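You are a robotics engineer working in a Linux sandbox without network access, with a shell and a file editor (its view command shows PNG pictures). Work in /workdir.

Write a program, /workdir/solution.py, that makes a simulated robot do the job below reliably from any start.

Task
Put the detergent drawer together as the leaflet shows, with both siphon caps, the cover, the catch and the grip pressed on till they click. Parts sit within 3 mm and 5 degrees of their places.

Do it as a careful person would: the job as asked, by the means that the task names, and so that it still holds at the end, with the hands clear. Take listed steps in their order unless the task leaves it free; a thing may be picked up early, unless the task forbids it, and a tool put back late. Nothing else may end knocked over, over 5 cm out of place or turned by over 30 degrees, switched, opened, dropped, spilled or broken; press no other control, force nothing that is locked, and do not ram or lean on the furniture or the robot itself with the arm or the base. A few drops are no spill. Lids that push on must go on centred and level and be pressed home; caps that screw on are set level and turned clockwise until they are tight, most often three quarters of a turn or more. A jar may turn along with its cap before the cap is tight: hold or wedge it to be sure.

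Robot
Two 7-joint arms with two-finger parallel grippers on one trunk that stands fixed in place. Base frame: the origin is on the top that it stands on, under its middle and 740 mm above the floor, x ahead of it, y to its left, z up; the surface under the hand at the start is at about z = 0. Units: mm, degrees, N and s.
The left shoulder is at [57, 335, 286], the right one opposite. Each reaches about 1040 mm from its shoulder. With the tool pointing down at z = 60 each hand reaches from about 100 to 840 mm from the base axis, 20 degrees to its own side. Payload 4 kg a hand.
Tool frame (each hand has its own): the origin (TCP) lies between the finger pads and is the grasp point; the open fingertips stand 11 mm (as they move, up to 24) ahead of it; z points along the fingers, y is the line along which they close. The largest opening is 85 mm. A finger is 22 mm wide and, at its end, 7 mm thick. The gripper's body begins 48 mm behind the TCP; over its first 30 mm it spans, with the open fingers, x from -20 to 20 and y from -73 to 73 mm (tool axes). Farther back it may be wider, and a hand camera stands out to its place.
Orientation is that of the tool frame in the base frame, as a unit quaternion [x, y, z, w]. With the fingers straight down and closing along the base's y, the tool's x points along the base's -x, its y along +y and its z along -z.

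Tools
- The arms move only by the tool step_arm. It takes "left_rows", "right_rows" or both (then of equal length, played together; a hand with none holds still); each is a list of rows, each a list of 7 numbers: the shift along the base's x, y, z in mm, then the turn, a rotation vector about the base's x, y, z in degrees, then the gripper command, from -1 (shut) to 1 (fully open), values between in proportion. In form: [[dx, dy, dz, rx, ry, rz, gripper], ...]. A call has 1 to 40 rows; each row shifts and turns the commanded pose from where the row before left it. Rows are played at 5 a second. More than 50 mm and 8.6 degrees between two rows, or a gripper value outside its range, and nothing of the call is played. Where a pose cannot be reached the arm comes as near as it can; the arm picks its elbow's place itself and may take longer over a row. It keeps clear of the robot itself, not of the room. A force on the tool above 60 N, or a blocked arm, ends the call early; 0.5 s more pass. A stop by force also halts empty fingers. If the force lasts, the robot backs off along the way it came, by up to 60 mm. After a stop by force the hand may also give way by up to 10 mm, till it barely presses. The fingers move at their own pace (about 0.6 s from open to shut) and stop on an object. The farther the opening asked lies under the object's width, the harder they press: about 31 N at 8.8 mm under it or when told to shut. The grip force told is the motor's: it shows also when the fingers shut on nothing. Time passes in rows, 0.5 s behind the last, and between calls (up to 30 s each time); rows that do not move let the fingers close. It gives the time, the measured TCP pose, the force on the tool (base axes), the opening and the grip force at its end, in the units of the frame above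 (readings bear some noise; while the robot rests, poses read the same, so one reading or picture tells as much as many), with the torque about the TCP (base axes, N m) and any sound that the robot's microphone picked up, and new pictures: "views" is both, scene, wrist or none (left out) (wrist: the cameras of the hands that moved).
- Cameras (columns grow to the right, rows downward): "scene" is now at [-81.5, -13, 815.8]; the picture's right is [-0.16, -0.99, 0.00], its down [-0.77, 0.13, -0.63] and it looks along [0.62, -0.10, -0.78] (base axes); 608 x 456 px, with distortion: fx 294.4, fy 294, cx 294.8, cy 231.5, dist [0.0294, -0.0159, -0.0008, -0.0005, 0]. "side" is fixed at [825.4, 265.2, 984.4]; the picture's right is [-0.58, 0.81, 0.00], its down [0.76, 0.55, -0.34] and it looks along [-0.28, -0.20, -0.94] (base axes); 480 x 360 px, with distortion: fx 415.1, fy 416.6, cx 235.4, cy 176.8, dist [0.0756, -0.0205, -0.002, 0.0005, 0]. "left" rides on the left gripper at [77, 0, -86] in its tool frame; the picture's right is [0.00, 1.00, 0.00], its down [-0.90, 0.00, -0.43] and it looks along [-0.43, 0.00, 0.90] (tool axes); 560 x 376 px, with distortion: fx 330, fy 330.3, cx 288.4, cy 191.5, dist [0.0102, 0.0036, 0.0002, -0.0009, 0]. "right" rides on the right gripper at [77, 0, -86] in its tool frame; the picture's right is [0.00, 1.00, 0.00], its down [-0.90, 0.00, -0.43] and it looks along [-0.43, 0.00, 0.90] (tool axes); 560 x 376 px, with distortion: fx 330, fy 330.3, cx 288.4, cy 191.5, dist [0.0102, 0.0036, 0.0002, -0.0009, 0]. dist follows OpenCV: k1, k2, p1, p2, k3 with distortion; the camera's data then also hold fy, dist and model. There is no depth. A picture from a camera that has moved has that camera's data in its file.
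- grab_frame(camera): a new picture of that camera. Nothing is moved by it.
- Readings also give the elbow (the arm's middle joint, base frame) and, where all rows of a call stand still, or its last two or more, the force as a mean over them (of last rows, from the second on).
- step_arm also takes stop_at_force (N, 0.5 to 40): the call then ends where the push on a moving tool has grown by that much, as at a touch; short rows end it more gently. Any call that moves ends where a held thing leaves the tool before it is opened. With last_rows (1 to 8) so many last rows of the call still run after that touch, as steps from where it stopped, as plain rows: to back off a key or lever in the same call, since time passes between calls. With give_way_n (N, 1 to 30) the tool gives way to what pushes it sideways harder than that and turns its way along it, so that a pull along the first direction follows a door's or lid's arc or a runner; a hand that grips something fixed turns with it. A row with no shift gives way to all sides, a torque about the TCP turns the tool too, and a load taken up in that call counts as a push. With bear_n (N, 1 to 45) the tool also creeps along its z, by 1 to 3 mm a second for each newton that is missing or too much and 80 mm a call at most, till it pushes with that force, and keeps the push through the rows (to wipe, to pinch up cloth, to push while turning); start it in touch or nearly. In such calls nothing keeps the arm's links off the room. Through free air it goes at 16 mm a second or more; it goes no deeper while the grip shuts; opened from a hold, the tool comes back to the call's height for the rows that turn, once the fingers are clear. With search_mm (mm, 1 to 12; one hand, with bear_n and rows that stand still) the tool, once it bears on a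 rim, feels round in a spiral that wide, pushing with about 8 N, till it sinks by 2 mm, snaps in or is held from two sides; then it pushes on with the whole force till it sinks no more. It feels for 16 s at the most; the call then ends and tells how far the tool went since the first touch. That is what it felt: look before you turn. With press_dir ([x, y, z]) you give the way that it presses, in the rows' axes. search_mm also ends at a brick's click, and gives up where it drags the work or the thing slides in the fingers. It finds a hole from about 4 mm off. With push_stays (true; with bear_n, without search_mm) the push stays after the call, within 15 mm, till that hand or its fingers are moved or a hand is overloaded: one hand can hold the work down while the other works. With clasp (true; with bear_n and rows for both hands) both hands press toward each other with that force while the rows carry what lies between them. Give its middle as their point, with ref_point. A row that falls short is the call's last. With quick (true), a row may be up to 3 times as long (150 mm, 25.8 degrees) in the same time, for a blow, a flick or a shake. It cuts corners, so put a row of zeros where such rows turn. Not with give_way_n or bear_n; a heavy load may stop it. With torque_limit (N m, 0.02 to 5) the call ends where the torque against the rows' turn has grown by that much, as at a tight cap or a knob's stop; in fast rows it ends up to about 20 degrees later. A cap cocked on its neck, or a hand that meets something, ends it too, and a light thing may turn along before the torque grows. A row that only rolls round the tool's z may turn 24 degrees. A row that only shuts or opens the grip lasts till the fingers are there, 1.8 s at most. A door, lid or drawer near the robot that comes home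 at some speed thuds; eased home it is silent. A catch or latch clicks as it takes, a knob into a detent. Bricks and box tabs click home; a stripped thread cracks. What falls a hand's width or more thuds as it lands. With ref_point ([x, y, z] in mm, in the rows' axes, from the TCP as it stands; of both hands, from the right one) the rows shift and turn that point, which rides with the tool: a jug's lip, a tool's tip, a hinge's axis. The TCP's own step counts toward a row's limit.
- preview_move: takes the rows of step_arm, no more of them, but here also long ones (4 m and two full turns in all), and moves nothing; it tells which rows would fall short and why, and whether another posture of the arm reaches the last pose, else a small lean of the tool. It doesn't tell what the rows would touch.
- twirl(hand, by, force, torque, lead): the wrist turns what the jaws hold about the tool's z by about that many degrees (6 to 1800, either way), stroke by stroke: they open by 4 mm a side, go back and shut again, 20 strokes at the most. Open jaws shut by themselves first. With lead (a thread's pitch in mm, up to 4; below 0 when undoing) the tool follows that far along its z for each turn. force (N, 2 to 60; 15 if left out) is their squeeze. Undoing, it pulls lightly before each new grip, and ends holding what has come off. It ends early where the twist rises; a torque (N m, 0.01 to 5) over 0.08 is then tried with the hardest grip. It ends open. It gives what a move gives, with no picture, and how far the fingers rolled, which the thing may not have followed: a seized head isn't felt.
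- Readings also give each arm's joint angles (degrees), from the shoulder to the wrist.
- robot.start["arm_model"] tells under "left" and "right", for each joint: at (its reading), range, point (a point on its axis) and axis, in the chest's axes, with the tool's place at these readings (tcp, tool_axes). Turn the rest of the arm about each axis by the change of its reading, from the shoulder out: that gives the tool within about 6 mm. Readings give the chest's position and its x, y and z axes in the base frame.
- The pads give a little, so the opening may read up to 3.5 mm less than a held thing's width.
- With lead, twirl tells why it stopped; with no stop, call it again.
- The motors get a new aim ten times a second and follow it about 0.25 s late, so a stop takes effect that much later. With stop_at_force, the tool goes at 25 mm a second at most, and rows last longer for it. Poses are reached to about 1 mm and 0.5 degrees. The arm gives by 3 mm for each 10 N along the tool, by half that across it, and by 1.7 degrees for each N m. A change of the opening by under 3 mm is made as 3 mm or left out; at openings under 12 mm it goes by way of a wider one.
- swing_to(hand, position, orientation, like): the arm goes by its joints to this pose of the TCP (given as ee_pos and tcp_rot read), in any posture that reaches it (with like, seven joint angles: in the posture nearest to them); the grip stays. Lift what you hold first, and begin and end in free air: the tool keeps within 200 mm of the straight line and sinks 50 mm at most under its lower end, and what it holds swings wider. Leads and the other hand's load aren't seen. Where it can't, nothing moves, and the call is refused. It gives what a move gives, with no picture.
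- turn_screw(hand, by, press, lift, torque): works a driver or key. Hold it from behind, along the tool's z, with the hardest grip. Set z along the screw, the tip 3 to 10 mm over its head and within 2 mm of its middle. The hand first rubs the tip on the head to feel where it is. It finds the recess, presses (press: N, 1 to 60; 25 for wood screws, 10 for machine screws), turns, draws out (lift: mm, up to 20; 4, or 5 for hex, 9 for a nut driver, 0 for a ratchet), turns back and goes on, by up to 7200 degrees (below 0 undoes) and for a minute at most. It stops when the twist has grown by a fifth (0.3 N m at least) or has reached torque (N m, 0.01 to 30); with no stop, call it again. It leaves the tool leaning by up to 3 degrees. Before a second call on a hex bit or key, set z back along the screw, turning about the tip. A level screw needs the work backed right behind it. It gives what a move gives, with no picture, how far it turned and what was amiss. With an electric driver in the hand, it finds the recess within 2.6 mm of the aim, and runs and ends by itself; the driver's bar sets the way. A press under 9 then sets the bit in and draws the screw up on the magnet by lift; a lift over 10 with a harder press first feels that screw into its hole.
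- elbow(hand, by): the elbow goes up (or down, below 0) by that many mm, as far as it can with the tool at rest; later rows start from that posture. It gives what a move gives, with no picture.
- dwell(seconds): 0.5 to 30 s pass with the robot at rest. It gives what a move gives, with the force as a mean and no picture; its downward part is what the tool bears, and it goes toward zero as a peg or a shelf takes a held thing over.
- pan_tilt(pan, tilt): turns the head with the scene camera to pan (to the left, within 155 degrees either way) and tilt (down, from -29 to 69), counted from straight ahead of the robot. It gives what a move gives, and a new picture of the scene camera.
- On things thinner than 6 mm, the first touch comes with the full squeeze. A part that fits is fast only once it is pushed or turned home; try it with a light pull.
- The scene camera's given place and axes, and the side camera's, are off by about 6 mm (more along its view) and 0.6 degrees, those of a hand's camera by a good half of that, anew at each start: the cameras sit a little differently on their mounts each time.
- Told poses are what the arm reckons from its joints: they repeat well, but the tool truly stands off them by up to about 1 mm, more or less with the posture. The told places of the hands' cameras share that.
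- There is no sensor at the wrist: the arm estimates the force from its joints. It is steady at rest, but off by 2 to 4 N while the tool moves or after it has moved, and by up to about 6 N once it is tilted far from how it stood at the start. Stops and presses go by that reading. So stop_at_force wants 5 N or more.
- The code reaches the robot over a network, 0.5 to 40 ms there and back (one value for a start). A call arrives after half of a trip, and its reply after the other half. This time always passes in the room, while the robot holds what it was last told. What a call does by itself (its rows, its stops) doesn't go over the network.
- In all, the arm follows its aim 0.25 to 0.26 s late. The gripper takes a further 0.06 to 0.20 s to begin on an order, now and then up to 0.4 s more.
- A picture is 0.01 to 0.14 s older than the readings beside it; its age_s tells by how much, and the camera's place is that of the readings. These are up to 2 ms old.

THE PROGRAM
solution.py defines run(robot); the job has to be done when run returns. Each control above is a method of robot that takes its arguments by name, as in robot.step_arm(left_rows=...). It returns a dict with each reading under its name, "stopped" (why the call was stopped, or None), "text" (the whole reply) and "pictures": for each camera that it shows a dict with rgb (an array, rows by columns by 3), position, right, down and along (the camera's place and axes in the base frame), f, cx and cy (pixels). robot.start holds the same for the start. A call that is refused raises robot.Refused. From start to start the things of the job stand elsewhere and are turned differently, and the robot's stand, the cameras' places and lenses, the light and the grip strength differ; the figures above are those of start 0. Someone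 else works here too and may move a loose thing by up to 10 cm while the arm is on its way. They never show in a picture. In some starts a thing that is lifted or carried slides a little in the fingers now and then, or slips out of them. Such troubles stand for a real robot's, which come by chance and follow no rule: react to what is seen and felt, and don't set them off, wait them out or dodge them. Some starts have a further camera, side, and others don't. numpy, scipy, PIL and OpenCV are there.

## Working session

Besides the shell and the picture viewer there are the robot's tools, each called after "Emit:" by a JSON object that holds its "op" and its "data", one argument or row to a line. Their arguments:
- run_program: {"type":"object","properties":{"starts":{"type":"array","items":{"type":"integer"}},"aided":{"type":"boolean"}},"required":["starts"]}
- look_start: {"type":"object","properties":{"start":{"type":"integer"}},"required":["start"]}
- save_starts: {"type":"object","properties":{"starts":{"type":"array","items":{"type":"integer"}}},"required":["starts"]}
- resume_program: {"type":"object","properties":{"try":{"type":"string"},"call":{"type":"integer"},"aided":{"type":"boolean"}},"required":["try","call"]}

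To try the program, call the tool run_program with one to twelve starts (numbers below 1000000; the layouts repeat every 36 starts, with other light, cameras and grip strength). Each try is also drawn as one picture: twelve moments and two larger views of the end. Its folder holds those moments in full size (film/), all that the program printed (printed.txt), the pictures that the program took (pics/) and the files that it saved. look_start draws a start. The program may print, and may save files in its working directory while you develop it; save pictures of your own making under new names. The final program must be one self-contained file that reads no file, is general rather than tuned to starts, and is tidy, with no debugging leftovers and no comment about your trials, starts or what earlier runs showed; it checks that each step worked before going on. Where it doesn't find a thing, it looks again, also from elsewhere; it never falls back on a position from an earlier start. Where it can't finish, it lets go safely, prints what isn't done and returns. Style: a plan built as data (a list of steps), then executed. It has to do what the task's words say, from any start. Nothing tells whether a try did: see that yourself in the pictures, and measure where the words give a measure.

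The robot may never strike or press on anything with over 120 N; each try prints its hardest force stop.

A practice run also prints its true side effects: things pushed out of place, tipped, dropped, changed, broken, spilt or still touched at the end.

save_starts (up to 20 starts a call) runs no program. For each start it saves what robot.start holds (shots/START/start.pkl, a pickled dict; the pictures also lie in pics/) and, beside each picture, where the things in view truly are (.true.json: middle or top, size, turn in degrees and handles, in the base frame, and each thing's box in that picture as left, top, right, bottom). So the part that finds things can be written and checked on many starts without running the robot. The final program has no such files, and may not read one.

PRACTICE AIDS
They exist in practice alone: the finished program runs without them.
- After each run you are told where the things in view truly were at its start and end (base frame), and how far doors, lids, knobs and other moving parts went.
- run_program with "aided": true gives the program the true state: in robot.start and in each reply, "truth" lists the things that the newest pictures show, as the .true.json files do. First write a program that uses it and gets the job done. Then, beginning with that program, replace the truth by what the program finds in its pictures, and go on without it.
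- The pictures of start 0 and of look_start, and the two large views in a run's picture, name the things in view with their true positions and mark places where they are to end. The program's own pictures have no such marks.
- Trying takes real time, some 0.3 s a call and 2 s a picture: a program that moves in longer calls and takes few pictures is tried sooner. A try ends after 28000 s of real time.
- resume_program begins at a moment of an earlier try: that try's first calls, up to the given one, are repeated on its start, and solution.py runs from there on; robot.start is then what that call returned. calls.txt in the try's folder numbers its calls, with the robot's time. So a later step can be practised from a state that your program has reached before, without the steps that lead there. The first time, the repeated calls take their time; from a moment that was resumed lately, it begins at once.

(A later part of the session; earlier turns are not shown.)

```bash
cd /workdir && cat src/e_rig.py src/f_room.py
```

```text
# ---------------------------------------------------------------- the robot

@dataclass
class Hold:
    """A part in the fingers, with its pose in the tool's frame as taken, after its last slide, and as last seen.

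    It slides the way that it is pulled; down is that way's angle about the tool's y when it was taken.
    """
    thing: Thing
    width: float
    down: float
    taken: np.ndarray
    settled: np.ndarray
    seen: np.ndarray
    image: np.ndarray = None
    poor: bool = False


class Arm:
    """One arm: its readings, its camera's calibration, and what it holds."""

    def __init__(self, name, start):
        chest = pose(*start["chest position"])
        chest[:3, :3] = np.array(start["chest axes"]).T
        self.name, self.chain = name, Chain(start["arm_model"][name], chest)
        self.asked, self.hold = 85.0, None
        self.read(start)
        self.camera, self.table = calibrate(start["pictures"][name], self.opening), None

    def read(self, reply):
        self.joints = np.array(reply[self.name + "_joint angles"], float)
        self.opening = float(reply[self.name + "_grip_width"])
        self.force = np.array(reply[self.name + "_ft_force"], float)
        self.tool = pose(*reply[self.name + "_ee_pos"])
        self.tool[:3, :3] = Rotation.from_quat(reply[self.name + "_tcp_rot"]).as_matrix()

    def links(self, joints):
        """The tool's pose, and balls that fill the upper arm (the first five), the forearm and the wrist."""
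        tool, points, _ = self.chain.forward(joints)
        shoulder, elbow, wrist = points[1::2]
        centres = np.vstack([np.linspace(shoulder, elbow, 6)[1:], np.linspace(elbow, wrist, 6)[1:],
                             np.linspace(wrist, apply(tool, (0, 0, -200)), 3)[1:]])
        return tool, np.c_[centres, np.full(len(centres), 52.0)]


class Rig:
    """The robot's calls.  Each move notices when a held part is gone."""

    def __init__(self, robot):
        self.robot = robot
        self.arms = [Arm(name, robot.start) for name in ("left", "right")]
        self.clicks = 0

    def listen(self, reply):
        self.clicks += any(sound in str(reply.get("heard")) for sound in ("snap", "click"))
        return reply

    def call(self, tool, **arguments):
        reply = self.listen(getattr(self.robot, tool)(**arguments))
        trace(tool, reply)  #DBG
        for arm in self.arms:
            arm.read(reply)
        for arm in self.arms:
            if arm.hold:
                thing = arm.hold.thing
                thing.pose = arm.tool @ arm.hold.seen
                if arm.opening < min(0.5 * arm.hold.width, 3) or "left the" in str(reply["stopped"]):
                    arm.hold, thing.astray = None, True
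                    raise Failed(f"the {thing.name} has left the fingers")
        return reply

    def step(self, arm, goal, pace=20.0, touch=None):
        """Moves the tool straight to goal by pace mm a row, or till it meets a push of touch N; tells whether it was stopped."""
        shift, turn = goal[:3, 3] - arm.tool[:3, 3], turn_between(arm.tool, goal)
        count = int(np.clip(np.ceil(max(norm(shift) / pace, norm(turn) / 5)), 1, 40))
        rows = [[*(shift / count).tolist(), *(turn / count).tolist(), float(arm.asked / 42.5 - 1)]] * count
        return bool(self.call("step_arm", **{arm.name + "_rows": rows}, **({"stop_at_force": touch} if touch else {}))["stopped"])

    def bear(self, arm, force, shift=(0, 0, 0), **options):
        """Pushes straight down with so many newtons, and meanwhile moves on by shift."""
        count = min(8 + int(norm(np.array(shift)) / 6), 40)
        rows = [[*np.divide(shift, count).tolist(), 0, 0, 0, arm.asked / 42.5 - 1]] * count
        return self.call("step_arm", **{arm.name + "_rows": rows}, bear_n=force, press_dir=[0, 0, -1], **options)

    def swing(self, arm, joints, start=None):
        """Moves the joints to a posture, in shorter swings where a long one is refused."""
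        start, goal = arm.joints if start is None else start, arm.chain.forward(joints)[0]
        try:
            self.call("swing_to", hand=arm.name, position=goal[:3, 3].tolist(), like=joints.tolist(),
                      orientation=Rotation.from_matrix(goal[:3, :3]).as_quat().tolist())
        except self.robot.Refused:
            note("refused", start, joints)  #DBG
            if abs(joints - start).max() < 10:
                self.step(arm, goal, 5, 15)
            else:
                self.swing(arm, (start + joints) / 2, start)
                self.swing(arm, joints, (start + joints) / 2)
        if norm(arm.tool[:3, 3] - goal[:3, 3]) > 8 or norm(turn_between(arm.tool, goal)) > 4:
            raise Failed(f"the {arm.name} arm did not get there")

    def set_fingers(self, arm, opening):
        if opening != arm.asked:
            arm.asked = opening
            self.step(arm, arm.tool)

    def picture(self, arm):
        """A picture from the hand's camera, which also tells the tool's turn more finely than the readings do."""
        self.call("dwell", seconds=0.5)
        picture = self.listen(self.robot.grab_frame(camera=arm.name))["pictures"][arm.name]
        arm.tool[:3, :3] = (camera_pose(picture) @ inverse(NOMINAL_CAMERA))[:3, :3]
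        return picture


# ---------------------------------------------------------------- the room, and ways through it

CELL = 5.0
GROUND = np.stack(np.broadcast_arrays(np.arange(-300, 1201, CELL), np.arange(-900, 1101, CELL)[:, None], 0.0), -1)
CLUTTER_HEIGHT = 45
WANTED_MARGIN = 20


def placed(balls, T):
    return np.c_[apply(T, balls[:, :3]), balls[:, 3]]


def gap_between(balls, others):
    return (norm(balls[:, None, :3] - others[:, :3]) - balls[:, 3:] - others[:, 3]).min()


def bare_table(view):
    """The cells of GROUND where view shows the table top; its seams are bridged."""
    return cv2.morphologyEx(view.sample(view.bare() * view.open, GROUND), cv2.MORPH_CLOSE, np.ones((3, 3))) > 0.5


def table_axes(top):
    """The directions along and across a long table, from points on it: its long edges run straight."""
    turns = np.array([about_z(a) for a in np.arange(-90, 90, 0.5)])
    across = top @ turns[:, :, 1].T
    low, high = across.min(0), across.max(0)
    at_edge = ((across < low + 25) | (across > high - 25)).sum(0)
    return turns[(at_edge * (high - low < 1.2 * (high - low).min())).argmax()].T[:2]


class Room:
    """What the arms have to keep clear of: the table, walls along it, the things on it and each other."""

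    def __init__(self, arms, scene):
        self.arms = arms
        self.things = [Thing("trunk", TRUNK, pose())] + [Thing("column", COLUMN, pose(*arm.chain.shoulder[:2])) for arm in arms]
        self.from_clutter = np.full(GROUND.shape[:2], 1e3)
        radius = norm(GROUND)
        scene.table = commonest_tint(scene, GROUND[(radius > 120) & (radius < 380)])
        self.tint, wide = scene.table, GROUND * 1.7
        self.top = wide[ndimage.binary_opening(scene.sample(scene.bare(), wide) > 0.5, iterations=3)]
        self.along, self.across = table_axes(self.top)
        self.edges = [(side, (self.top @ side).max()) for side in (self.across, -self.across)]
        self.walls = [(side, max(offset - 35, *(arm.chain.shoulder @ side + 70 for arm in arms))) for side, offset in self.edges]

    def shapes(self, but=()):
        return [(t.kind.shape, t.pose) for t in self.things if t.pose is not None and t not in but]

    def map_clutter(self, views):
        """Marks what is neither bare table nor a known thing."""
        seen = np.any([view.sample(view.past(self.shapes()), GROUND) > 0.9 for view in views], 0)
        clutter = ndimage.binary_opening(seen & ~np.any([bare_table(view) for view in views], 0), np.ones((3, 3)))
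        self.from_clutter = CELL * (ndimage.distance_transform_edt(~clutter) - 0.5)

    def likeliest_place(self, thing, views):
        """Where on the table, away from the other things, the views show most of a thing's colour."""
        masks = [view.past(self.shapes([thing])) for view in views]
        like = sum(view.sample(view.likeness(thing.kind.colours) * mask, GROUND) for view, mask in zip(views, masks))
        like /= sum(view.sample(mask, GROUND) for view, mask in zip(views, masks)) + 1
        inland = np.all([GROUND @ side < offset - 40 for side, offset in self.edges], 0) & (norm(GROUND) < 950)
        return GROUND.reshape(-1, 3)[ndimage.gaussian_filter(like * inland * (self.from_clutter > 0), 3).argmax()]

    def gap(self, balls, but=()):
        """How near the balls come to anything but the table top and the arms; 40 at the most."""
        centres, radii = balls[:, :3], balls[:, 3]
        cells = np.rint((centres[:, :2] - GROUND[0, 0, :2]) / CELL).astype(int).clip(0, np.array(GROUND.shape[1::-1]) - 1)
        gaps = [40, (np.maximum(self.from_clutter[cells[:, 1], cells[:, 0]], centres[:, 2] - CLUTTER_HEIGHT) - radii).min()]
        gaps += [(offset - centres @ side - radii).min() for side, offset in self.walls]
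        for thing in self.things:
            if thing.pose is not None and thing not in but:
                shape, local = thing.kind.shape, (centres - thing.pose[:3, 3]) @ thing.pose[:3, :3]
                near = np.maximum(shape.low - local, local - shape.high).max(1) - radii < 40
                if near.any():
                    gaps.append((shape.distance(local[near]) - radii[near]).min() - thing.kind.berth)
        return min(gaps)

    def parked(self, arm):
        """A posture high above the work, close to the arm's own shoulder."""
        return np.array([heading(self.along), 0, 0, 52, 0, 102, 90]) * arm.chain.signs

    def arm_gap(self, arm, joints, hand, but=()):
        """How near the arm and the balls in its hand come to anything, the other arm being parked."""
        other = self.arms[arm is self.arms[0]]
        other_tool, other_links = other.links(self.parked(other))
        other_links = np.vstack([other_links, placed(np.array([[0, 0, -30, 75], [25, 0, -130, 90]]), other_tool)])
        tool, links = arm.links(joints)
        hand = placed(hand, tool)
        bulky = hand[hand[:, 3] > 10]
        return min(self.gap(np.vstack([links[2:], hand]), but), gap_between(np.vstack([links, bulky]), other_links) - 15,
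                   gap_between(bulky, links[:5]) - 10, (np.vstack([links, bulky]) @ (0, 0, 1, -1)).min() - 3)

    def posture(self, arm, tool, hand, also=(), but=()):
        """Joints for tool, and for each pose in also as reached from there, all clear and within range; or None."""
        best = None
        for swivel in (0, 20, -20, 40, -40, 60, -60):
            joints = arm.chain.posture(tool, swivel)
            if joints is None or arm.chain.ease(joints) < 4:
                continue
            joints = arm.chain.follow(joints, tool, 2, keep=2)
            postures = [joints] + [arm.chain.follow(joints, T, 4) for T in also]
            slack = min(map(arm.chain.ease, postures))
            if slack > (best[0] + 3 if best else 5) and all(self.arm_gap(arm, q, hand, but) > 1.5 for q in postures):
                best = slack, postures
                if slack > 14:
                    break

    def sweep(self, arm, first, last, lift, straight):
        """Postures from first to last, the tool raised by lift on the way; it goes straight, or as the joints swing it."""
        start, end = (arm.chain.forward(q)[0][:3, 3] for q in (first, last))
        count = int(max(abs(last - first).max() / 6, norm(end - start) / 15, lift / 6, 1)) + 1
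        postures = [first]
        for share in np.arange(1, count) / count:
            joints, place = first + share * (last - first), start + share * (end - start)
            place[2] += lift * min(1, 5 * share, 5 - 5 * share)
            if not straight:
                swung = arm.chain.forward(joints)[0][:3, 3]
                place = np.r_[swung[:2], max(swung[2], place[2])]
            postures.append(arm.chain.brought(joints, place))
        return postures + [last]

    def route(self, arm, first, last, hand, but=(), loaded=False):
        """The postures of a clear way from first to last, or None; a load goes straight and low if it can."""
        def hand_gap(joints):
            balls = placed(hand, arm.chain.forward(joints)[0])
            return min(self.gap(balls, but), (balls @ (0, 0, 1, -1)).min())

        def room_for_arm(joints):
            return min(self.arm_gap(arm, joints, hand, but), 5 * arm.chain.slack(joints))

        least, start, end = min(1, room_for_arm(first), room_for_arm(last)) - 1, hand_gap(first) - 1.5, hand_gap(last) - 1.5
        best = 0, None
        for straight, lift in itertools.product((loaded, not loaded), (0, 30, 60, 100, 160, 240)):
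            postures = self.sweep(arm, first, last, lift, straight)
            margin = WANTED_MARGIN
            for k, joints in enumerate(postures[1:-1], 1):
                gap = hand_gap(joints)
                if gap < min(start + 3 * k, end + 3 * (len(postures) - 1 - k)):
                    margin = min(margin, gap)
                if margin <= best[0] or room_for_arm(joints) < least:
                    break
            else:
                best = margin + 4, postures
                if best[0] >= WANTED_MARGIN:
                    break
        return best[1] and thinned(arm.chain, best[1], np.clip(best[0] / 2, 3, 8))


def thinned(chain, postures, tolerance):
    """The few postures between which plain joint moves stay near the way that all of them make (elbow and wrist less so)."""
    def marks(joints):
        tool, points, _ = chain.forward(joints)
        return tool[:3, 3], points[3] / 2, points[5] / 2

    places, kept, first = [marks(q) for q in postures], [], 0
    while first < len(postures) - 1:
        last = first + 1
        for end in range(first + 2, len(postures)):
            between = np.linspace(postures[first], postures[end], end - first + 1)
            stray = np.array([marks(q) for q in between[1:-1]]) - places[first + 1:end]
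            if norm(stray).max() > tolerance or abs(postures[end] - postures[first]).max() > 100:
                break
            last = end
        kept.append(postures[last])
        first = last
    return kept
```

```bash
cd /workdir && cat src/g_planner.py src/i_plan.py
```

```text
# ---------------------------------------------------------------- choosing hands and grasps

SPREAD = 14        # how much wider than a part the fingers open
APPROACH = 60      # how far before a part the hand stops to look
LIFT = 75          # how high a part is lifted off the table
REGRASP_COST = 22
SWITCH_COST = 5


@dataclass
class Seat:
    """A part's place on the body.  The part meets its guide mouth above there, and may be let go of loose above."""
    pose: np.ndarray
    mouth: float
    loose: float
    click: bool = False
    overhangs: bool = False

    @property
    def entered(self):
        """The height below which the part is in its guide."""
        return max(self.mouth - 10, self.mouth / 2 + 0.75)


@dataclass
class Stance:
    """Postures for taking or leaving a part: at it, backed off along the fingers, and moved clear by lift."""
    at: np.ndarray
    back: np.ndarray
    up: np.ndarray
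    lift: np.ndarray


@dataclass
class Grasp:
    """The tool's pose in a part's frame, the width that the fingers close on, and how far they are open before.

    The grasps of one group differ in depth only.  A makeshift one may stand aside from the part's middle.
    """
    tool: np.ndarray
    width: float
    opening: float
    cost: float
    group: int
    makeshift: bool = False
    aside: float = 0.0


@dataclass
class Move:
    """One carry of a part.  Without take, the part is in the hand already."""
    arm: Arm
    grasp: Grasp
    take: Stance
    leave: Stance
    target: np.ndarray
    seated: bool
    cost: float


@functools.cache
def grasps(kind):
    """All grasps that the pinches of a kind allow."""
    found = []
    face = np.array([(x, 0, -z) for x in np.arange(-10.5, 11, 1.0) for z in np.arange(0.5, 30, 1.0)])
    for number, pinch in enumerate(kind.pinches):
        opening = min(pinch.width + SPREAD, 85)
        balls = gripper_balls(opening, pinch.width)
        place = pose(*pinch.point) @ {"x": pose(rz=90), "y": pose(), "z": pose(rx=90)}[pinch.axis]
        offsets = np.unique(np.linspace(-pinch.play, pinch.play, 5))
        for group, (flip, lean, offset) in enumerate(itertools.product((0, 180), np.arange(-180, 180, 7.5), offsets)):
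            for depth in pinch.depth - np.arange(0, 11, 1.25):
                tip = place @ pose(rz=flip) @ pose(ry=180 + lean) @ pose(offset, 0, depth)
                area = min((kind.shape.distance(apply(tip, face + (0, side * (pinch.width / 2 - 0.4), 0))) < 0).sum() for side in (-1, 1))
                T = tip @ pose(z=-fingertip(pinch.width))
                if area > pinch.area and (kind.shape.distance(apply(T, balls[:, :3])) - balls[:, 3]).min() > 1:
                    end_on = max(22 - angle((T @ NOMINAL_CAMERA)[:3, 3], (0, 0, 1)), 0)
                    cost = pinch.cost + 250 / area + 0.3 * (pinch.depth - depth + abs(offset)) + 0.7 * end_on
                    found += [Grasp(pose(rz=180 * k / pinch.copies) @ T, pinch.width, opening, cost, group + 500 * k + 10000 * number)
                              for k in range(pinch.copies)]
    return found


def crosswise_grasps(thing, seed):
    """Grasps of a part just as it lies: the fingers close across it anywhere, from above or aslant."""
    shape, random, found = thing.kind.shape, np.random.default_rng(seed), []
    filling, volume = apply(thing.pose, shape.filling[0]), shape.filling[1]
    for group in range(20000):
        down = random.normal((0, 0, -1), random.choice((0.01, 0.04, 0.15, 0.5)))
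        axes = thing.pose[:3, :3].T
        if thing.kind.turns > 2:
            axes = axes[2], unit(np.cross(axes[2], random.normal(down, float(abs(axes[2, 2]) > 0.95))))
        skew = random.normal(0, random.choice((0.01, 0.2)), 3) * (1, 1, 0.3)
        across = unit(random.choice(axes) + skew) * random.choice((-1, 1))
        down = unit(down - (down @ across) * across)
        tip = pose(*random.choice(filling))
        tip[:3, :3] = np.c_[np.cross(across, down), across, down]
        tip = tip @ pose(random.uniform(-9, 9), 0, random.uniform(0, 5))
        x, y, z = apply(inverse(tip), filling).T
        y, beside = (y[(abs(x) < half) & (abs(z + 15) < 15)] for half in (11, 17))
        if down[2] > -0.5 or len(y) < 8 or np.ptp(y) > 76 or (area := len(y) * volume / np.ptp(y)) < 25:
            continue
        width, spread = np.ptp(y) + 0.5, random.choice((5, 7, 9, SPREAD))
        aside = random.uniform(-1, 1) * (spread / 2 - 1.5) * random.choice((0, 1))
        tool = inverse(thing.pose) @ tip @ pose(0, (y.min() + y.max()) / 2 + aside, -fingertip(width))
        balls = placed(gripper_balls(min(width + spread, 85), width, True), tool)
        if (shape.distance(balls[:, :3]) - balls[:, 3]).min() > 1:
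            lever = norm(np.cross(filling.mean(0) - tip[:3, 3], across))
            cost = 1000 / area + lever / 4 + 30 * norm(skew) + (SPREAD - spread + 2 * abs(aside)) + 6 * (np.ptp(beside) - np.ptp(y))
            found.append(Grasp(tool, width, min(width + spread, 85), cost, group, True, aside))
    return found


def makeshift_grasps(choices, thing, T, room):
    """The best of some grasps that leave room for the fingers, however crowded the part lies at pose T."""
    found = []
    for grasp in choices:
        balls = placed(gripper_balls(grasp.opening, grasp.width, True), T @ grasp.tool)
        gap = min(room.gap(balls, [thing]), (balls @ (0, 0, 1, -1)).min() + 1, 8)
        if gap > 1 and room.gap(placed(between_fingers(grasp.opening, grasp.width), T @ grasp.tool), [thing]) > 0:
            found.append(replace(grasp, cost=grasp.cost + 40 / gap - 2 * gap))
    return sorted(found, key=lambda grasp: grasp.cost)[:150]


def load_balls(kind):
    points = kind.shape.points[::len(kind.shape.points) // 70 + 1]
    return np.c_[points, np.zeros(len(points))]


def reach_cost(arm, tools):
    """A first guess at how hard these tool poses are to reach; infinite where they are out of reach."""
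    wrists = tools[:, :3, 3] - arm.chain.hand * tools[:, :3, 2] - arm.chain.shoulder
    near, far = norm(wrists), norm(wrists + (0, 0, 80))
    cost = np.clip((far - 690) / 8, 0, None) + np.clip((300 - near) / 15, 0, None)
    return np.where((np.maximum(near, far) < 728) & (np.minimum(near, far) > 255) & (tools[:, 2, 2] < -0.4), cost, np.inf)


def tilt(tools):
    return np.degrees(np.arccos(np.clip(-tools[..., 2, 2], -1, 1)))


def shunned(avoid, arm, tool):
    """Whether that arm has already failed at a pose like this."""
    return any(arm is a and norm(turn_between(tool, T)) < 20 and norm((tool - T)[:3, 3]) < 90 for a, T in avoid)


class Planner:
    """Finds the next carry that brings a part to its seat by one of the choices of grasp, if need be by way of the table."""

    def __init__(self, room, thing, choices, body, seat, arm, avoid):
        self.room, self.thing, self.seat, self.arm, self.avoid = room, thing, seat, arm, avoid
        self.grasps = choices + ([Grasp(inverse(arm.hold.seen), arm.opening, min(arm.opening + SPREAD, 85), np.inf, -1, True)] if arm.hold else [])
        self.tools, self.widths, self.costs, self.groups, self.makeshift = (
            np.array([getattr(grasp, name) for grasp in self.grasps]) for name in ("tool", "width", "cost", "group", "makeshift"))
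        self.tips = fingertip(self.widths)
        self.seats = [body.pose @ seat.pose @ pose(rz=360 * k / thing.kind.turns) for k in range(thing.kind.turns)]
        self.seat_costs = {arm: [self.guess(arm, raised(T, seat.loose), True) for T in self.seats] for arm in room.arms}
        self.rests, self.stances = thing.kind.rests[thing.kind in (COMB, FLAP):], {}

    def guess(self, arm, T, seated=False):
        """A first guess at the cost of each grasp of the part at pose T."""
        tools = T @ self.tools
        lowest = tools[:, 2, 3] + self.tips * tools[:, 2, 2] - 11 * abs(tools[:, 2, 0]) - (self.widths / 2 + 14) * abs(tools[:, 2, 1])
        clear = np.where(self.makeshift, lowest > -4, (lowest > -0.2) & (abs(tools[:, 2, 1]) < 0.3))
        for side, offset in self.room.walls:
            clear &= (tools[:, :3, 3] - arm.chain.hand * tools[:, :3, 2]) @ side < offset - 55
        leaning = (tilt(tools) / 7.5) ** 2 + ((tilt(tools) - 45).clip(0) / 2) ** 2 if seated else (tilt(tools) / 15) ** 2
        return np.where(clear, reach_cost(arm, tools) + leaning + (12 * tools[:, 2, 1]) ** 2 + 8 * (lowest < 1), np.inf)

    def stance(self, arm, T, grasp, seated):
        key = arm, T.tobytes(), grasp
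        if key not in self.stances:
            tool = raised(T, self.seat.loose * seated) @ self.tools[grasp]
            rise = max(self.seat.mouth - self.seat.loose + 30, 50) if seated else LIFT
            hand = gripper_balls(min(self.widths[grasp] + 0.6 * SPREAD, 85) if seated else self.grasps[grasp].opening, self.widths[grasp])
            way_in = np.vstack([placed(hand, tool @ pose(z=-d)) for d in (0, 20, 40)])
            upward = seated or self.room.gap(placed(hand, raised(tool, rise)), [self.thing]) > 1.5
            lift, postures = rise * (np.array([0, 0, 1]) if upward else -tool[:3, 2]), None
            if not shunned(self.avoid, arm, tool) and self.room.gap(way_in, [self.thing]) > 1.5:
                postures = self.room.posture(arm, tool, hand, (tool @ pose(z=-APPROACH), shifted(tool, lift)), [self.thing])
            self.stances[key] = postures and Stance(*postures, lift)
        return self.stances[key]

    def moves(self, source, targets, seated, last_arm):
        """The carries from source (None: the hand) to any of targets, the cheapest first."""
        options = []
        for arm in self.room.arms:
            if source is None:
                taking = np.where((self.groups < 0) & (arm is last_arm), 0, np.inf)
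            else:
                taking = self.guess(arm, source) + self.costs + SWITCH_COST * (arm is not last_arm)
            for k, target in enumerate(targets):
                cost = taking + (self.seat_costs[arm][k] if seated else self.guess(arm, target))
                order = np.argsort(cost)[:np.isfinite(cost).sum()]
                ahead = 0 if seated or not len(order) else self.outlook(target)
                options += [(cost[g] + ahead, cost[g], arm, g, target) for g in order[np.unique(self.groups[order], return_index=True)[1]]]
        for _, cost, arm, grasp, target in sorted(options, key=lambda option: option[0])[:6000]:
            take = None if source is None else self.stance(arm, source, grasp, False)
            leave = (take or source is None) and self.stance(arm, target, grasp, seated)
            if leave:
                swing = abs(leave.up - (take.up if take else arm.joints)).max()
                yield Move(arm, self.grasps[grasp], take, leave, target, seated, cost + swing / 30)

    def outlook(self, T):
        """A first guess at the cost of going on from pose T to the seat."""
        direct = min((self.guess(arm, T) + self.costs + np.min(self.seat_costs[arm], 0)).min() for arm in self.room.arms)
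        way = norm((T - self.seats[0])[:2, 3]) + norm((T - self.thing.pose)[:2, 3])
        return (0 if self.makeshift.all() else min(direct, 100 + 40 * (1 - T[2, 2]))) + way / 100

    def spots(self, rests):
        """Poses in which the part can be put down on the bare table in one of rests."""
        kind, room = self.thing.kind, self.room
        places = [u * room.along + w * room.across for u in range(150, 760, 25) for w in range(-250, 301, 25)]
        gaps = [room.gap(np.array([[*place[:2], z, kind.shape.radius] for z in (5, 25)]), [self.thing]) for place in places]
        chosen = []
        for gap, place in sorted(zip(gaps, places), key=lambda p: norm(p[1] - self.thing.middle) / 12 - p[0]):
            if gap > 12 and all(norm(place - other) > 90 for other in chosen):
                chosen.append(place)
        poses = []
        for rest in rests:
            for place, yaw in itertools.product(chosen[:8], range(0, 360, 15 if rest[2, 2] > 0.9 and kind.turns > 2 else 30)):
                T = pose(rz=yaw) @ rest
                poses.append(shifted(T, place - apply(T, kind.shape.middle) * (1, 1, 0)))
        return poses

    def stops(self, source, rests, last_arm):
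        """The cheapest carries from source to the table, each to another place or with another end up."""
        tried = []
        for move in self.moves(source, self.spots(rests), False, last_arm):
            if all(norm((move.target - T)[:3, 3]) > 1 or angle(move.target[:3, 2], T[:3, 2]) > 1 for T in tried):
                tried.append(move.target)
                yield move

    def best(self, source, last_arm, stops):
        """The first carry of the cheapest way found with at most so many stops, and the whole way's cost."""
        direct = min(itertools.islice(self.moves(source, self.seats, True, last_arm), 12), key=lambda move: move.cost, default=None)
        best = (direct, direct.cost) if direct else (None, np.inf)
        if stops and best[1] > REGRASP_COST + 10:
            for move in itertools.islice(self.stops(source, self.rests, last_arm), 6):
                cost = move.cost + REGRASP_COST + self.best(move.target, move.arm, stops - 1)[1]
                if cost < np.inf:
                    return (move, cost) if cost < best[1] else best
        return best

    def put_away(self, onward=None):
        """A move that takes the part, from the hand or from where it lies, to a free spot; or None.

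        It prefers a spot from which the planner onward finds a way to the seat.  If nothing else serves, the part is
        left as it lies, though it may topple.
        """
        kind, source, found = self.thing.kind, None if self.arm.hold else self.thing.pose, None
        rolled = [rest @ pose(rz=roll) for rest in kind.rests[1:] for roll in np.arange(0, 360, max(360 / kind.turns, 30))[1:]]
        for rests in (self.rests, rolled, [kind.rests[0], kind.grounded(self.thing.pose)]):
            for move in itertools.islice(self.stops(source, rests, self.arm), 6):
                if not onward or onward.best(move.target, move.arm, 1)[0]:
                    return move
                found = found or move
        return found

    def next_move(self):
        """The move to make now, or None."""
        if self.arm.hold:
            return (None if self.arm.hold.poor else self.best(None, self.arm, 0)[0]) or self.put_away()
        if self.thing.pose[2, 2] < -0.7:
            return self.put_away(self)
        return self.best(self.thing.pose, self.arm, 1)[0] or self.best(self.thing.pose, self.arm, 2)[0]


# ---------------------------------------------------------------- the plan

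# What stands on the table, and in which of its rests; each is looked for among the ones before it.
THINGS = [("leaflet", LEAFLET, 0), ("body", BODY, 0), ("stand", STAND, 0), ("liquid flap", FLAP, 0), ("powder comb", COMB, 0),
          ("softener cover", COVER, 0), ("front panel", PANEL, 0), ("release catch", CATCH, 0), ("first siphon cap", CAP, 1),
          ("second siphon cap", CAP, 1), ("grip", GRIP, 0)]

# The leaflet's steps, in its order.
PLAN = [
    (Job.survey, THINGS),
    (Job.mount, "powder comb", Seat(pose(-70, -31.5, 4), mouth=46, loose=6)),
    (Job.mount, "liquid flap", Seat(pose(45, -31.5, 4), mouth=46, loose=6)),
    (Job.mount, "first siphon cap", Seat(pose(-88, 31.5, 4), mouth=32, loose=16, click=True)),
    (Job.mount, "second siphon cap", Seat(pose(-32, 31.5, 4), mouth=32, loose=16, click=True)),
    (Job.mount, "softener cover", Seat(pose(-60, 31.5, 45.5), mouth=4.5, loose=1, click=True)),
    (Job.mount, "release catch", Seat(pose(60, 31.5, 40), mouth=12, loose=3, click=True)),
    (Job.mount, "front panel", Seat(pose(135.5, 0, 1), mouth=49, loose=1, overhangs=True)),
    (Job.mount, "grip", Seat(pose(135.5, 0, 71), mouth=10, loose=3, click=True)),
    (Job.clear_hands,),
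]


def run(robot):
    job = Job(robot)
    for number, (skill, *arguments) in enumerate(PLAN):
        try:
            skill(job, *arguments)
        except Failed as failure:
            left = [step[1] for step in PLAN[number:] if step[0] is Job.mount]
            print(f"Stopped, as {failure}.  Not fitted: {', '.join(left) or 'nothing'}.")
            job.clear_hands()
            return
```

```bash
cd /workdir && sed -n 1,330p src/h_job.py
```

```text
# ---------------------------------------------------------------- skills

GOOD = 0.6         # the share of a thing's edges that has to show
FAIR = 0.5         # the same for a part in the hand or in the body
ATTEMPTS = 9       # how often a step is taken up again
PRESS_FORCES = 18, 27, 36, 45


def direction(azimuth, tilt):
    """Downward, tilted toward an azimuth."""
    return about_z(azimuth) @ about_y(-tilt) @ (0, 0, -1)


def levelled(kind, T):
    """T turned about the thing's middle into the rest that it is nearest to, if it is near one."""
    for rest in kind.rests:
        for up in (rest[2, :3], -rest[2, :3]):
            if angle(T[2, :3], up) < 3:
                middle = pose(*apply(T, kind.shape.middle))
                return middle @ pose(0, 0, 0, *np.degrees(np.cross(T[:3, :3] @ up, (0, 0, 1)))) @ inverse(middle) @ T
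    return T


def apart(A, B, point):
    """How far a point of a thing, and by what angle the thing, is moved from pose A to pose B."""
    return norm(apply(A, point) - apply(B, point)), norm(turn_between(A, B))


class Job:
    """The things that the robot can do; each raises Failed if it did not work.

    It keeps the seats of the parts that are in the body; those that are home are fitted, and belong to the assembly.
    """

    def __init__(self, robot):
        self.rig, scene = Rig(robot), robot.start["pictures"]["scene"]
        self.room = Room(self.rig.arms, View(scene, camera_pose(scene)))
        self.arm = self.rig.arms[0]
        self.things, self.seats, self.fitted, self.avoid = {}, {}, [], []
        self.body, self.assembly = None, BODY
        for arm in self.rig.arms:
            self.view(arm, robot.start["pictures"][arm.name])

    # ------------------------------------------------------------ getting about

    def hand(self, arm):
        """Balls that fill the hand and what it holds, in the tool's frame."""
        if arm.hold:
            return np.vstack([gripper_balls(arm.opening, arm.opening), placed(load_balls(arm.hold.thing.kind), arm.hold.seen)])
        return gripper_balls(max(arm.opening, arm.asked), min(arm.opening, arm.asked))

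    def way(self, arm, joints):
        """The postures of a clear way to joints, if need be by way of higher ones; or None."""
        hand, load = self.hand(arm), [arm.hold and arm.hold.thing]
        route = functools.partial(self.room.route, arm, hand=hand, but=load, loaded=bool(arm.hold))
        high, higher = ([arm.chain.lifted(q, height) for q in (arm.joints, joints)] for height in (150, 300))
        parked = self.room.parked(arm)
        for stops in ([], high, higher, [parked], [high[0], parked, high[1]], [higher[0], parked, higher[1]]):
            if all(arm.chain.slack(q) > 0 and self.room.arm_gap(arm, q, hand, load) > 0 for q in stops):
                legs = list(itertools.takewhile(bool, itertools.starmap(route, itertools.pairwise([arm.joints, *stops, joints]))))
                if len(legs) > len(stops):
                    return sum(legs, [])
        note("no way", arm.joints, joints)  #DBG
        return None

    def travel(self, arm, joints):
        postures = self.way(arm, joints)
        if postures is None:
            raise Failed(f"the {arm.name} arm finds no clear way")
        for posture in postures:
            self.rig.swing(arm, posture)

    def park(self, arm):
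        if abs(arm.joints - self.room.parked(arm)).max() > 10:
            self.travel(arm, self.room.parked(arm))

    def go(self, arm, joints, opening=None):
        """Parks the other arm and takes this one to a posture, where it opens to opening."""
        if arm is not self.arm:
            self.park(self.arm)
            self.arm = arm
        if opening is not None and opening < arm.asked:
            self.rig.set_fingers(arm, opening)
        hold = arm.hold
        try:
            self.travel(arm, joints)
        except Failed:
            if arm.hold is hold:
                self.avoid.append((arm, arm.chain.forward(joints)[0]))
            raise
        if opening is not None:
            self.rig.set_fingers(arm, opening)

    def back_off(self):
        """Raises the working hand out of whatever it is close to."""
        arm = self.arm
        balls = placed(self.hand(arm), arm.tool)
        if min(self.room.gap(balls, [arm.hold and arm.hold.thing]), (balls @ (0, 0, 1, -1)).min()) < 20:
            self.rig.step(arm, raised(arm.tool, 45), 5, 25)

    # ------------------------------------------------------------ looking

    def view(self, arm, picture=None):
        picture = picture or self.rig.picture(arm)
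        load = [(arm.hold.thing.kind.shape, arm.tool @ arm.hold.seen)] if arm.hold else []
        view = View(picture, arm.tool @ arm.camera, [(finger_shape(arm.opening), arm.tool), *load])
        if arm.table is None:
            arm.table = commonest_tint(view, self.room.top[::3], self.room.tint)
        view.table = arm.table
        record(view, arm)  #DBG
        return view

    def look_at(self, target, distances, directions, opening=60):
        """A view of target along the first of directions that a hand can take; a hand with a part looks past it."""
        hold, options = self.arm.hold, []
        camera = NOMINAL_CAMERA @ pose(ry=22 * bool(hold))
        for (k, along), distance, arm in itertools.product(enumerate(directions), distances, [self.arm] if hold else self.rig.arms):
            aim = Rotation.align_vectors([along], [(0, 0, 1)])[0].as_rotvec(degrees=True)
            for roll in range(0, 360, 30):
                tool = pose(*(target - distance * along), *aim) @ pose(rz=roll) @ inverse(camera)
                joints = arm.chain.posture(tool, 0)
                if joints is not None and tilt(tool) < 65:
                    effort = abs(joints - arm.joints).max() / 40 + 2 * SWITCH_COST * (arm is not self.arm) + tilt(tool) / 15
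                    effort += max(abs(joints - self.room.parked(arm))[0] - 70, 0) / 8
                    options.append((4 * k + 4 * distances.index(distance) + effort, arm, tool))
        hand = (self.hand(self.arm) if hold else gripper_balls(opening, opening)) + (0, 0, 0, 10)
        for _, arm, tool in sorted(options, key=lambda option: option[0]):
            postures = not shunned(self.avoid, arm, tool) and self.room.posture(arm, tool, hand, but=[hold and hold.thing])
            if postures and self.way(arm, postures[0]):
                self.go(arm, postures[0], None if hold else opening)
                return self.view(arm)
        raise Failed("no hand can take the view that is needed")

    def look_down(self, target, distance):
        outward = heading(target)
        return self.look_at(target, [distance, 1.25 * distance], [direction(outward + a, t) for a, t in
                                                                  ((0, 0), (0, 15), (180, 15), (0, 30), (180, 30), (0, 45))], 85)

    def scan(self, offset=0):
        """Views of the whole table within reach."""
        views = []
        for u, w in ((190, 150), (190, -130), (470, -130), (750, -130), (750, 150), (470, 150)):
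            with contextlib.suppress(Failed):
                views.append(self.look_down((u + offset) * self.room.along + (w + offset / 2) * self.room.across, 480 - abs(offset)))
        if not views:
            raise Failed("no hand can look at the table")
        return views

    def with_riders(self, thing):
        """A thing, and all that moves with it."""
        if thing.kind is STAND:
            return [thing] + [part for part in self.things.values() if part.kind in (COMB, FLAP) and part not in self.seats]
        return [thing, *self.seats] if thing is self.body else [thing]

    def detect(self, thing, views, centre, extent, rests):
        """The best fit of a thing at rest in views, among the others whose places are known; or None."""
        left_out = self.with_riders(thing) + [t for t in self.room.things if t.astray]
        others = [t for t in self.room.things if t not in left_out and t.pose is not None]
        among, fits = self.room.shapes(left_out), []
        if thing.kind in (COMB, FLAP):
            fits += [settle(thing.kind, self.things["stand"].pose @ pose(x, 0, 5), views, among) for x in (-25, 25)]
            rests = [rest for rest in rests if rest[2, 2] < 0.9]
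        fits += search(self.assembly if thing is self.body else thing.kind, rests, views, centre, extent, among, self.room.edges)
        fits = [f for f in fits if f.support > GOOD and not any(
            t.kind.shape.distance(apply(inverse(t.pose) @ f.pose, thing.kind.shape.middle[None]))[0] < 2 for t in others)]
        note("detect", thing.name, [(round(float(f.support), 2), int(f.score), apply(f.pose, thing.kind.shape.middle).round()) for f in sorted(fits, key=lambda f: -f.score)][:3])  #DBG
        return max(fits, key=lambda f: f.score, default=None)

    def survey(self, wanted):
        """Parks the arms, then finds each of the wanted things (name, kind, how it lies) and what else is in the way."""
        for arm in self.rig.arms:
            self.rig.swing(arm, self.room.parked(arm))
        for name, kind, _ in wanted:
            self.things[name] = Thing(name, kind)
        self.room.things += self.things.values()
        self.body, views = self.things["body"], []
        for offset in (0, 90, -90):
            views += self.scan(offset)
            for name, kind, rest in wanted:
                thing = self.things[name]
                if thing.pose is None and (kind not in (COMB, FLAP) or self.things["stand"].pose is not None):
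                    found = self.detect(thing, views, 480 * self.room.along, 560, kind.rests if offset else [kind.rests[rest]])
                    thing.pose = found and levelled(kind, found.pose)
            missing = [name for name, thing in self.things.items() if thing.pose is None]
            if not missing:
                break
        else:
            raise Failed("not found: " + ", ".join(missing))
        self.room.walls = [max(self.room.walls, key=lambda wall: wall[0] @ self.things["leaflet"].middle)]
        self.room.map_clutter(views)
        self.sight(self.body, self.look_down(self.body.middle, 300))
        overlay(views, self.room.shapes(), self.room)  #DBG

    def find_resting(self, thing, views, extent):
        """The fit of a thing that rests on the table or in the stand, or None."""
        if thing.kind in (COMB, FLAP):
            stand = self.things["stand"]
            found = self.detect(stand, views, stand.middle * (1, 1, 0), 130, STAND.rests)
            stand.pose = found.pose if found and found.support > 0.8 else stand.pose
        found = self.detect(thing, views, thing.middle * (1, 1, 0), extent, thing.kind.rests)
        overlay(views, [(thing.kind.shape, found.pose)] if found else [])  #DBG
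        return found

    def find_tumbled(self, thing, centre):
        """The fit of a part that lies anyhow near centre, from views on all sides; or None."""
        views, shown, target = [], set(), np.r_[centre[:2], 30]
        for azimuth, lean in ((0, 0), (0, 22), (120, 22), (240, 22)):
            with contextlib.suppress(Failed):
                views.append(self.look_at(target, [240, 300], [direction(azimuth + aside, lean) for aside in (0, 30, -30)], 85))
                shown.add(self.shows_body(views[-1]))
        if shown - {None} == {False}:
            self.relocate(self.body)
        if len(views) < 2:
            return None
        resting = self.find_resting(thing, views, 200)
        fits = search_tumbled(thing.kind, views, target, self.room.shapes([thing]), [thing.pose])
        note("tumbled", [(round(float(f.support), 2), int(f.score), apply(f.pose, thing.kind.shape.middle).round(), round(angle(f.pose[:3, 2], (0, 0, 1)))) for f in fits])  #DBG
        tell(thing, target, self.room)  #DBG
        found = max((f for f in fits if f.support > FAIR), key=lambda f: f.score, default=None)
        thing.tumbled = bool(found) and not (resting and resting.score > 0.75 * found.score)
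        overlay(views, [(thing.kind.shape, found.pose)] if thing.tumbled else [])  #DBG
        return found if thing.tumbled else resting

    def relocate(self, thing):
        """Finds a thing that is no longer where it was: near by, among others, then anywhere."""
        near = [lambda: self.find_resting(thing, [self.view(self.arm)], 130),
                lambda: self.find_resting(thing, [self.look_down(thing.middle * (1, 1, 0), 330)], 220)]
        places = [lambda: thing.middle, lambda: self.body.middle, lambda: self.room.likeliest_place(thing, self.scan(45))]
        among = [lambda place=place: self.find_tumbled(thing, place()) for place in places if thing is not self.body]
        anywhere = [lambda offset=offset: self.find_resting(thing, self.scan(offset), 700) for offset in (0, 90)]
        thing.misses, thing.tumbled = thing.misses + 1, False
        for look in near * (thing.misses < 2) + among[:1] + anywhere[:1] + among[1:] + anywhere[1:]:
            with contextlib.suppress(Failed):
                if found := look():
                    above = max(found.pose, thing.kind.grounded(found.pose), key=lambda T: T[2, 3])
                    self.put(thing, above if thing.tumbled else levelled(thing.kind, found.pose))
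                    thing.astray = thing.socket_seen = False
                    return
        raise Failed(f"the {thing.name} is nowhere to be seen")

    def put(self, thing, T):
        """Notes where a thing is, and with the body all that has been fitted to it."""
        thing.pose = T
        for part, seat in self.seats.items():
            part.pose = self.body.pose @ seat.pose

    def miss(self, thing, why="is not where it was"):
        """Notes that a thing has to be looked for; gives the failure."""
        thing.astray = True
        return Failed(f"the {thing.name} {why}")

    def sight(self, thing, view):
        """Corrects the pose of a thing at rest, and tells its sides or ends apart where the view shows them."""
        kind, among = thing.kind, self.room.shapes([thing])
        found = (settle if thing.socket_seen else settle_either_way)(kind, thing.pose, [view], among)
        note("sight", thing.name, round(found.support, 2), int(found.length), (found.pose - thing.pose)[:3, 3], turn_between(thing.pose, found.pose))  #DBG
        if kind.turns == 1:
            turned = settle(kind, spun(thing.pose, kind.shape, 180), [view], among)
            note("  turned", turned.support, int(turned.length))  #DBG
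            found = turned if turned.support > found.support + 0.04 else found
        overlay([view], [(kind.shape, found.pose)])  #DBG
        if found.support < GOOD:
            raise self.miss(thing)
        self.put(thing, levelled(kind, found.pose))
        for T in (thing.pose, flipped(kind, thing.pose)) * bool(kind.socket):
            if (socket := has_socket(kind, T, view, among)) is not None:
                thing.pose, thing.socket_seen = T if socket else flipped(kind, T), True

    def find_socket(self, thing):
        """Looks at the ends of a part that lies on its side, to tell which one has the socket; tells if it could."""
        directions, among = [], self.room.shapes([thing])
        for (lean, aside), end in itertools.product(((45, 0), (36, 0), (45, 25), (45, -25)), (thing.pose, flipped(thing.kind, thing.pose))):
            along = direction(heading(end[:3, 2]) + aside, lean)
            directions += [along] * (not hidden(among, thing.middle - 170 * along, end[None, :3, 3], 4)[0])
        while directions and not thing.socket_seen:
            try:
                view = self.look_at(thing.middle, [150, 190], directions)
            except Failed:
                break
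            self.sight(thing, view)
            directions = [along for along in directions if angle(along, view.pose[:3, 2]) > 24]
        return thing.socket_seen

    def measure_hold(self, arm, view):
        """Finds how the part sits in the fingers, by the edges that have come along since the last look; tells if it has."""
        hold, steady = arm.hold, View(view.lens, view.pose, view.own[:1])
        steady.earlier, hold.image = [hold.image], view.image
        pinch, downs = np.array([0, 0, fingertip(arm.opening) - 8]), (hold.down, heading(-arm.tool[2, [2, 0]]))
        aside = round(1 + 12 * np.sin(np.radians(np.ptp(downs) / 2)))
        slides = range(-aside, aside + 1), [0], np.arange(-3, 21.1, 1.5), [0], np.arange(-21, 21.1, 1.5), [0]
        found = fit_widely(hold.thing.kind.shape, arm.tool @ hold.settled, steady, (0.25, 0.1, 0.6, 0.15, 0.3, 0.15),
                           arm.tool @ pose(*pinch, ry=np.mean(downs)), slides)
        change = inverse(pose(*pinch)) @ inverse(arm.tool) @ found.pose @ inverse(hold.taken) @ pose(*pinch)  #DBG
        note("in hand", round(found.support, 2), int(found.length), arm.opening, change[:3, 3], turn_between(np.eye(4), change))  #DBG
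        if found.support < FAIR:
            return False
        hold.thing.pose, hold.seen = found.pose, inverse(arm.tool) @ found.pose
        if max(apart(inverse(hold.settled), inverse(hold.seen), pinch)) > 3:
            hold.settled = hold.seen
        hold.poor |= norm(turn_between(hold.taken, hold.seen)) > 12 and hold.thing.kind not in (COMB, FLAP)
        return True

    def shows_body(self, view):
        """Corrects the body's pose, if view shows it near where it was; tells if it does, or None if it looks elsewhere."""
        body, shape = self.body, self.assembly.shape
        found = fit_body(shape, body.pose, view, self.room.shapes([body, *self.fitted]))
        note("measure", round(found.support, 2), round(found.weakest, 2), int(found.length), (found.pose - body.pose)[:3, 3], turn_between(body.pose, found.pose), found.pose[2, 3])  #DBG
        overlay([view], [(shape, found.pose)] + [(a.hold.thing.kind.shape, a.hold.thing.pose) for a in self.rig.arms if a.hold])  #DBG
        if found.length < 300:
            return None
        if found.support < GOOD or found.weakest < FAIR or abs(found.pose[2, 3]) > 6:
            return False
        self.put(body, found.pose)
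        body.misses = 0
        return True

    def measure_body(self, view):
        if not self.shows_body(view):
            raise self.miss(self.body)

    # ------------------------------------------------------------ handling

    def take(self, thing, move):
        """Grips and lifts a part; where it lies crowded, more slowly, and minding that the body stays behind."""
        arm, grasp, planned, crowded = move.arm, move.grasp, thing.pose, thing.tumbled or move.grasp.makeshift
        self.go(arm, move.take.back, grasp.opening)
        if not crowded:
            self.sight(thing, self.view(arm))
```

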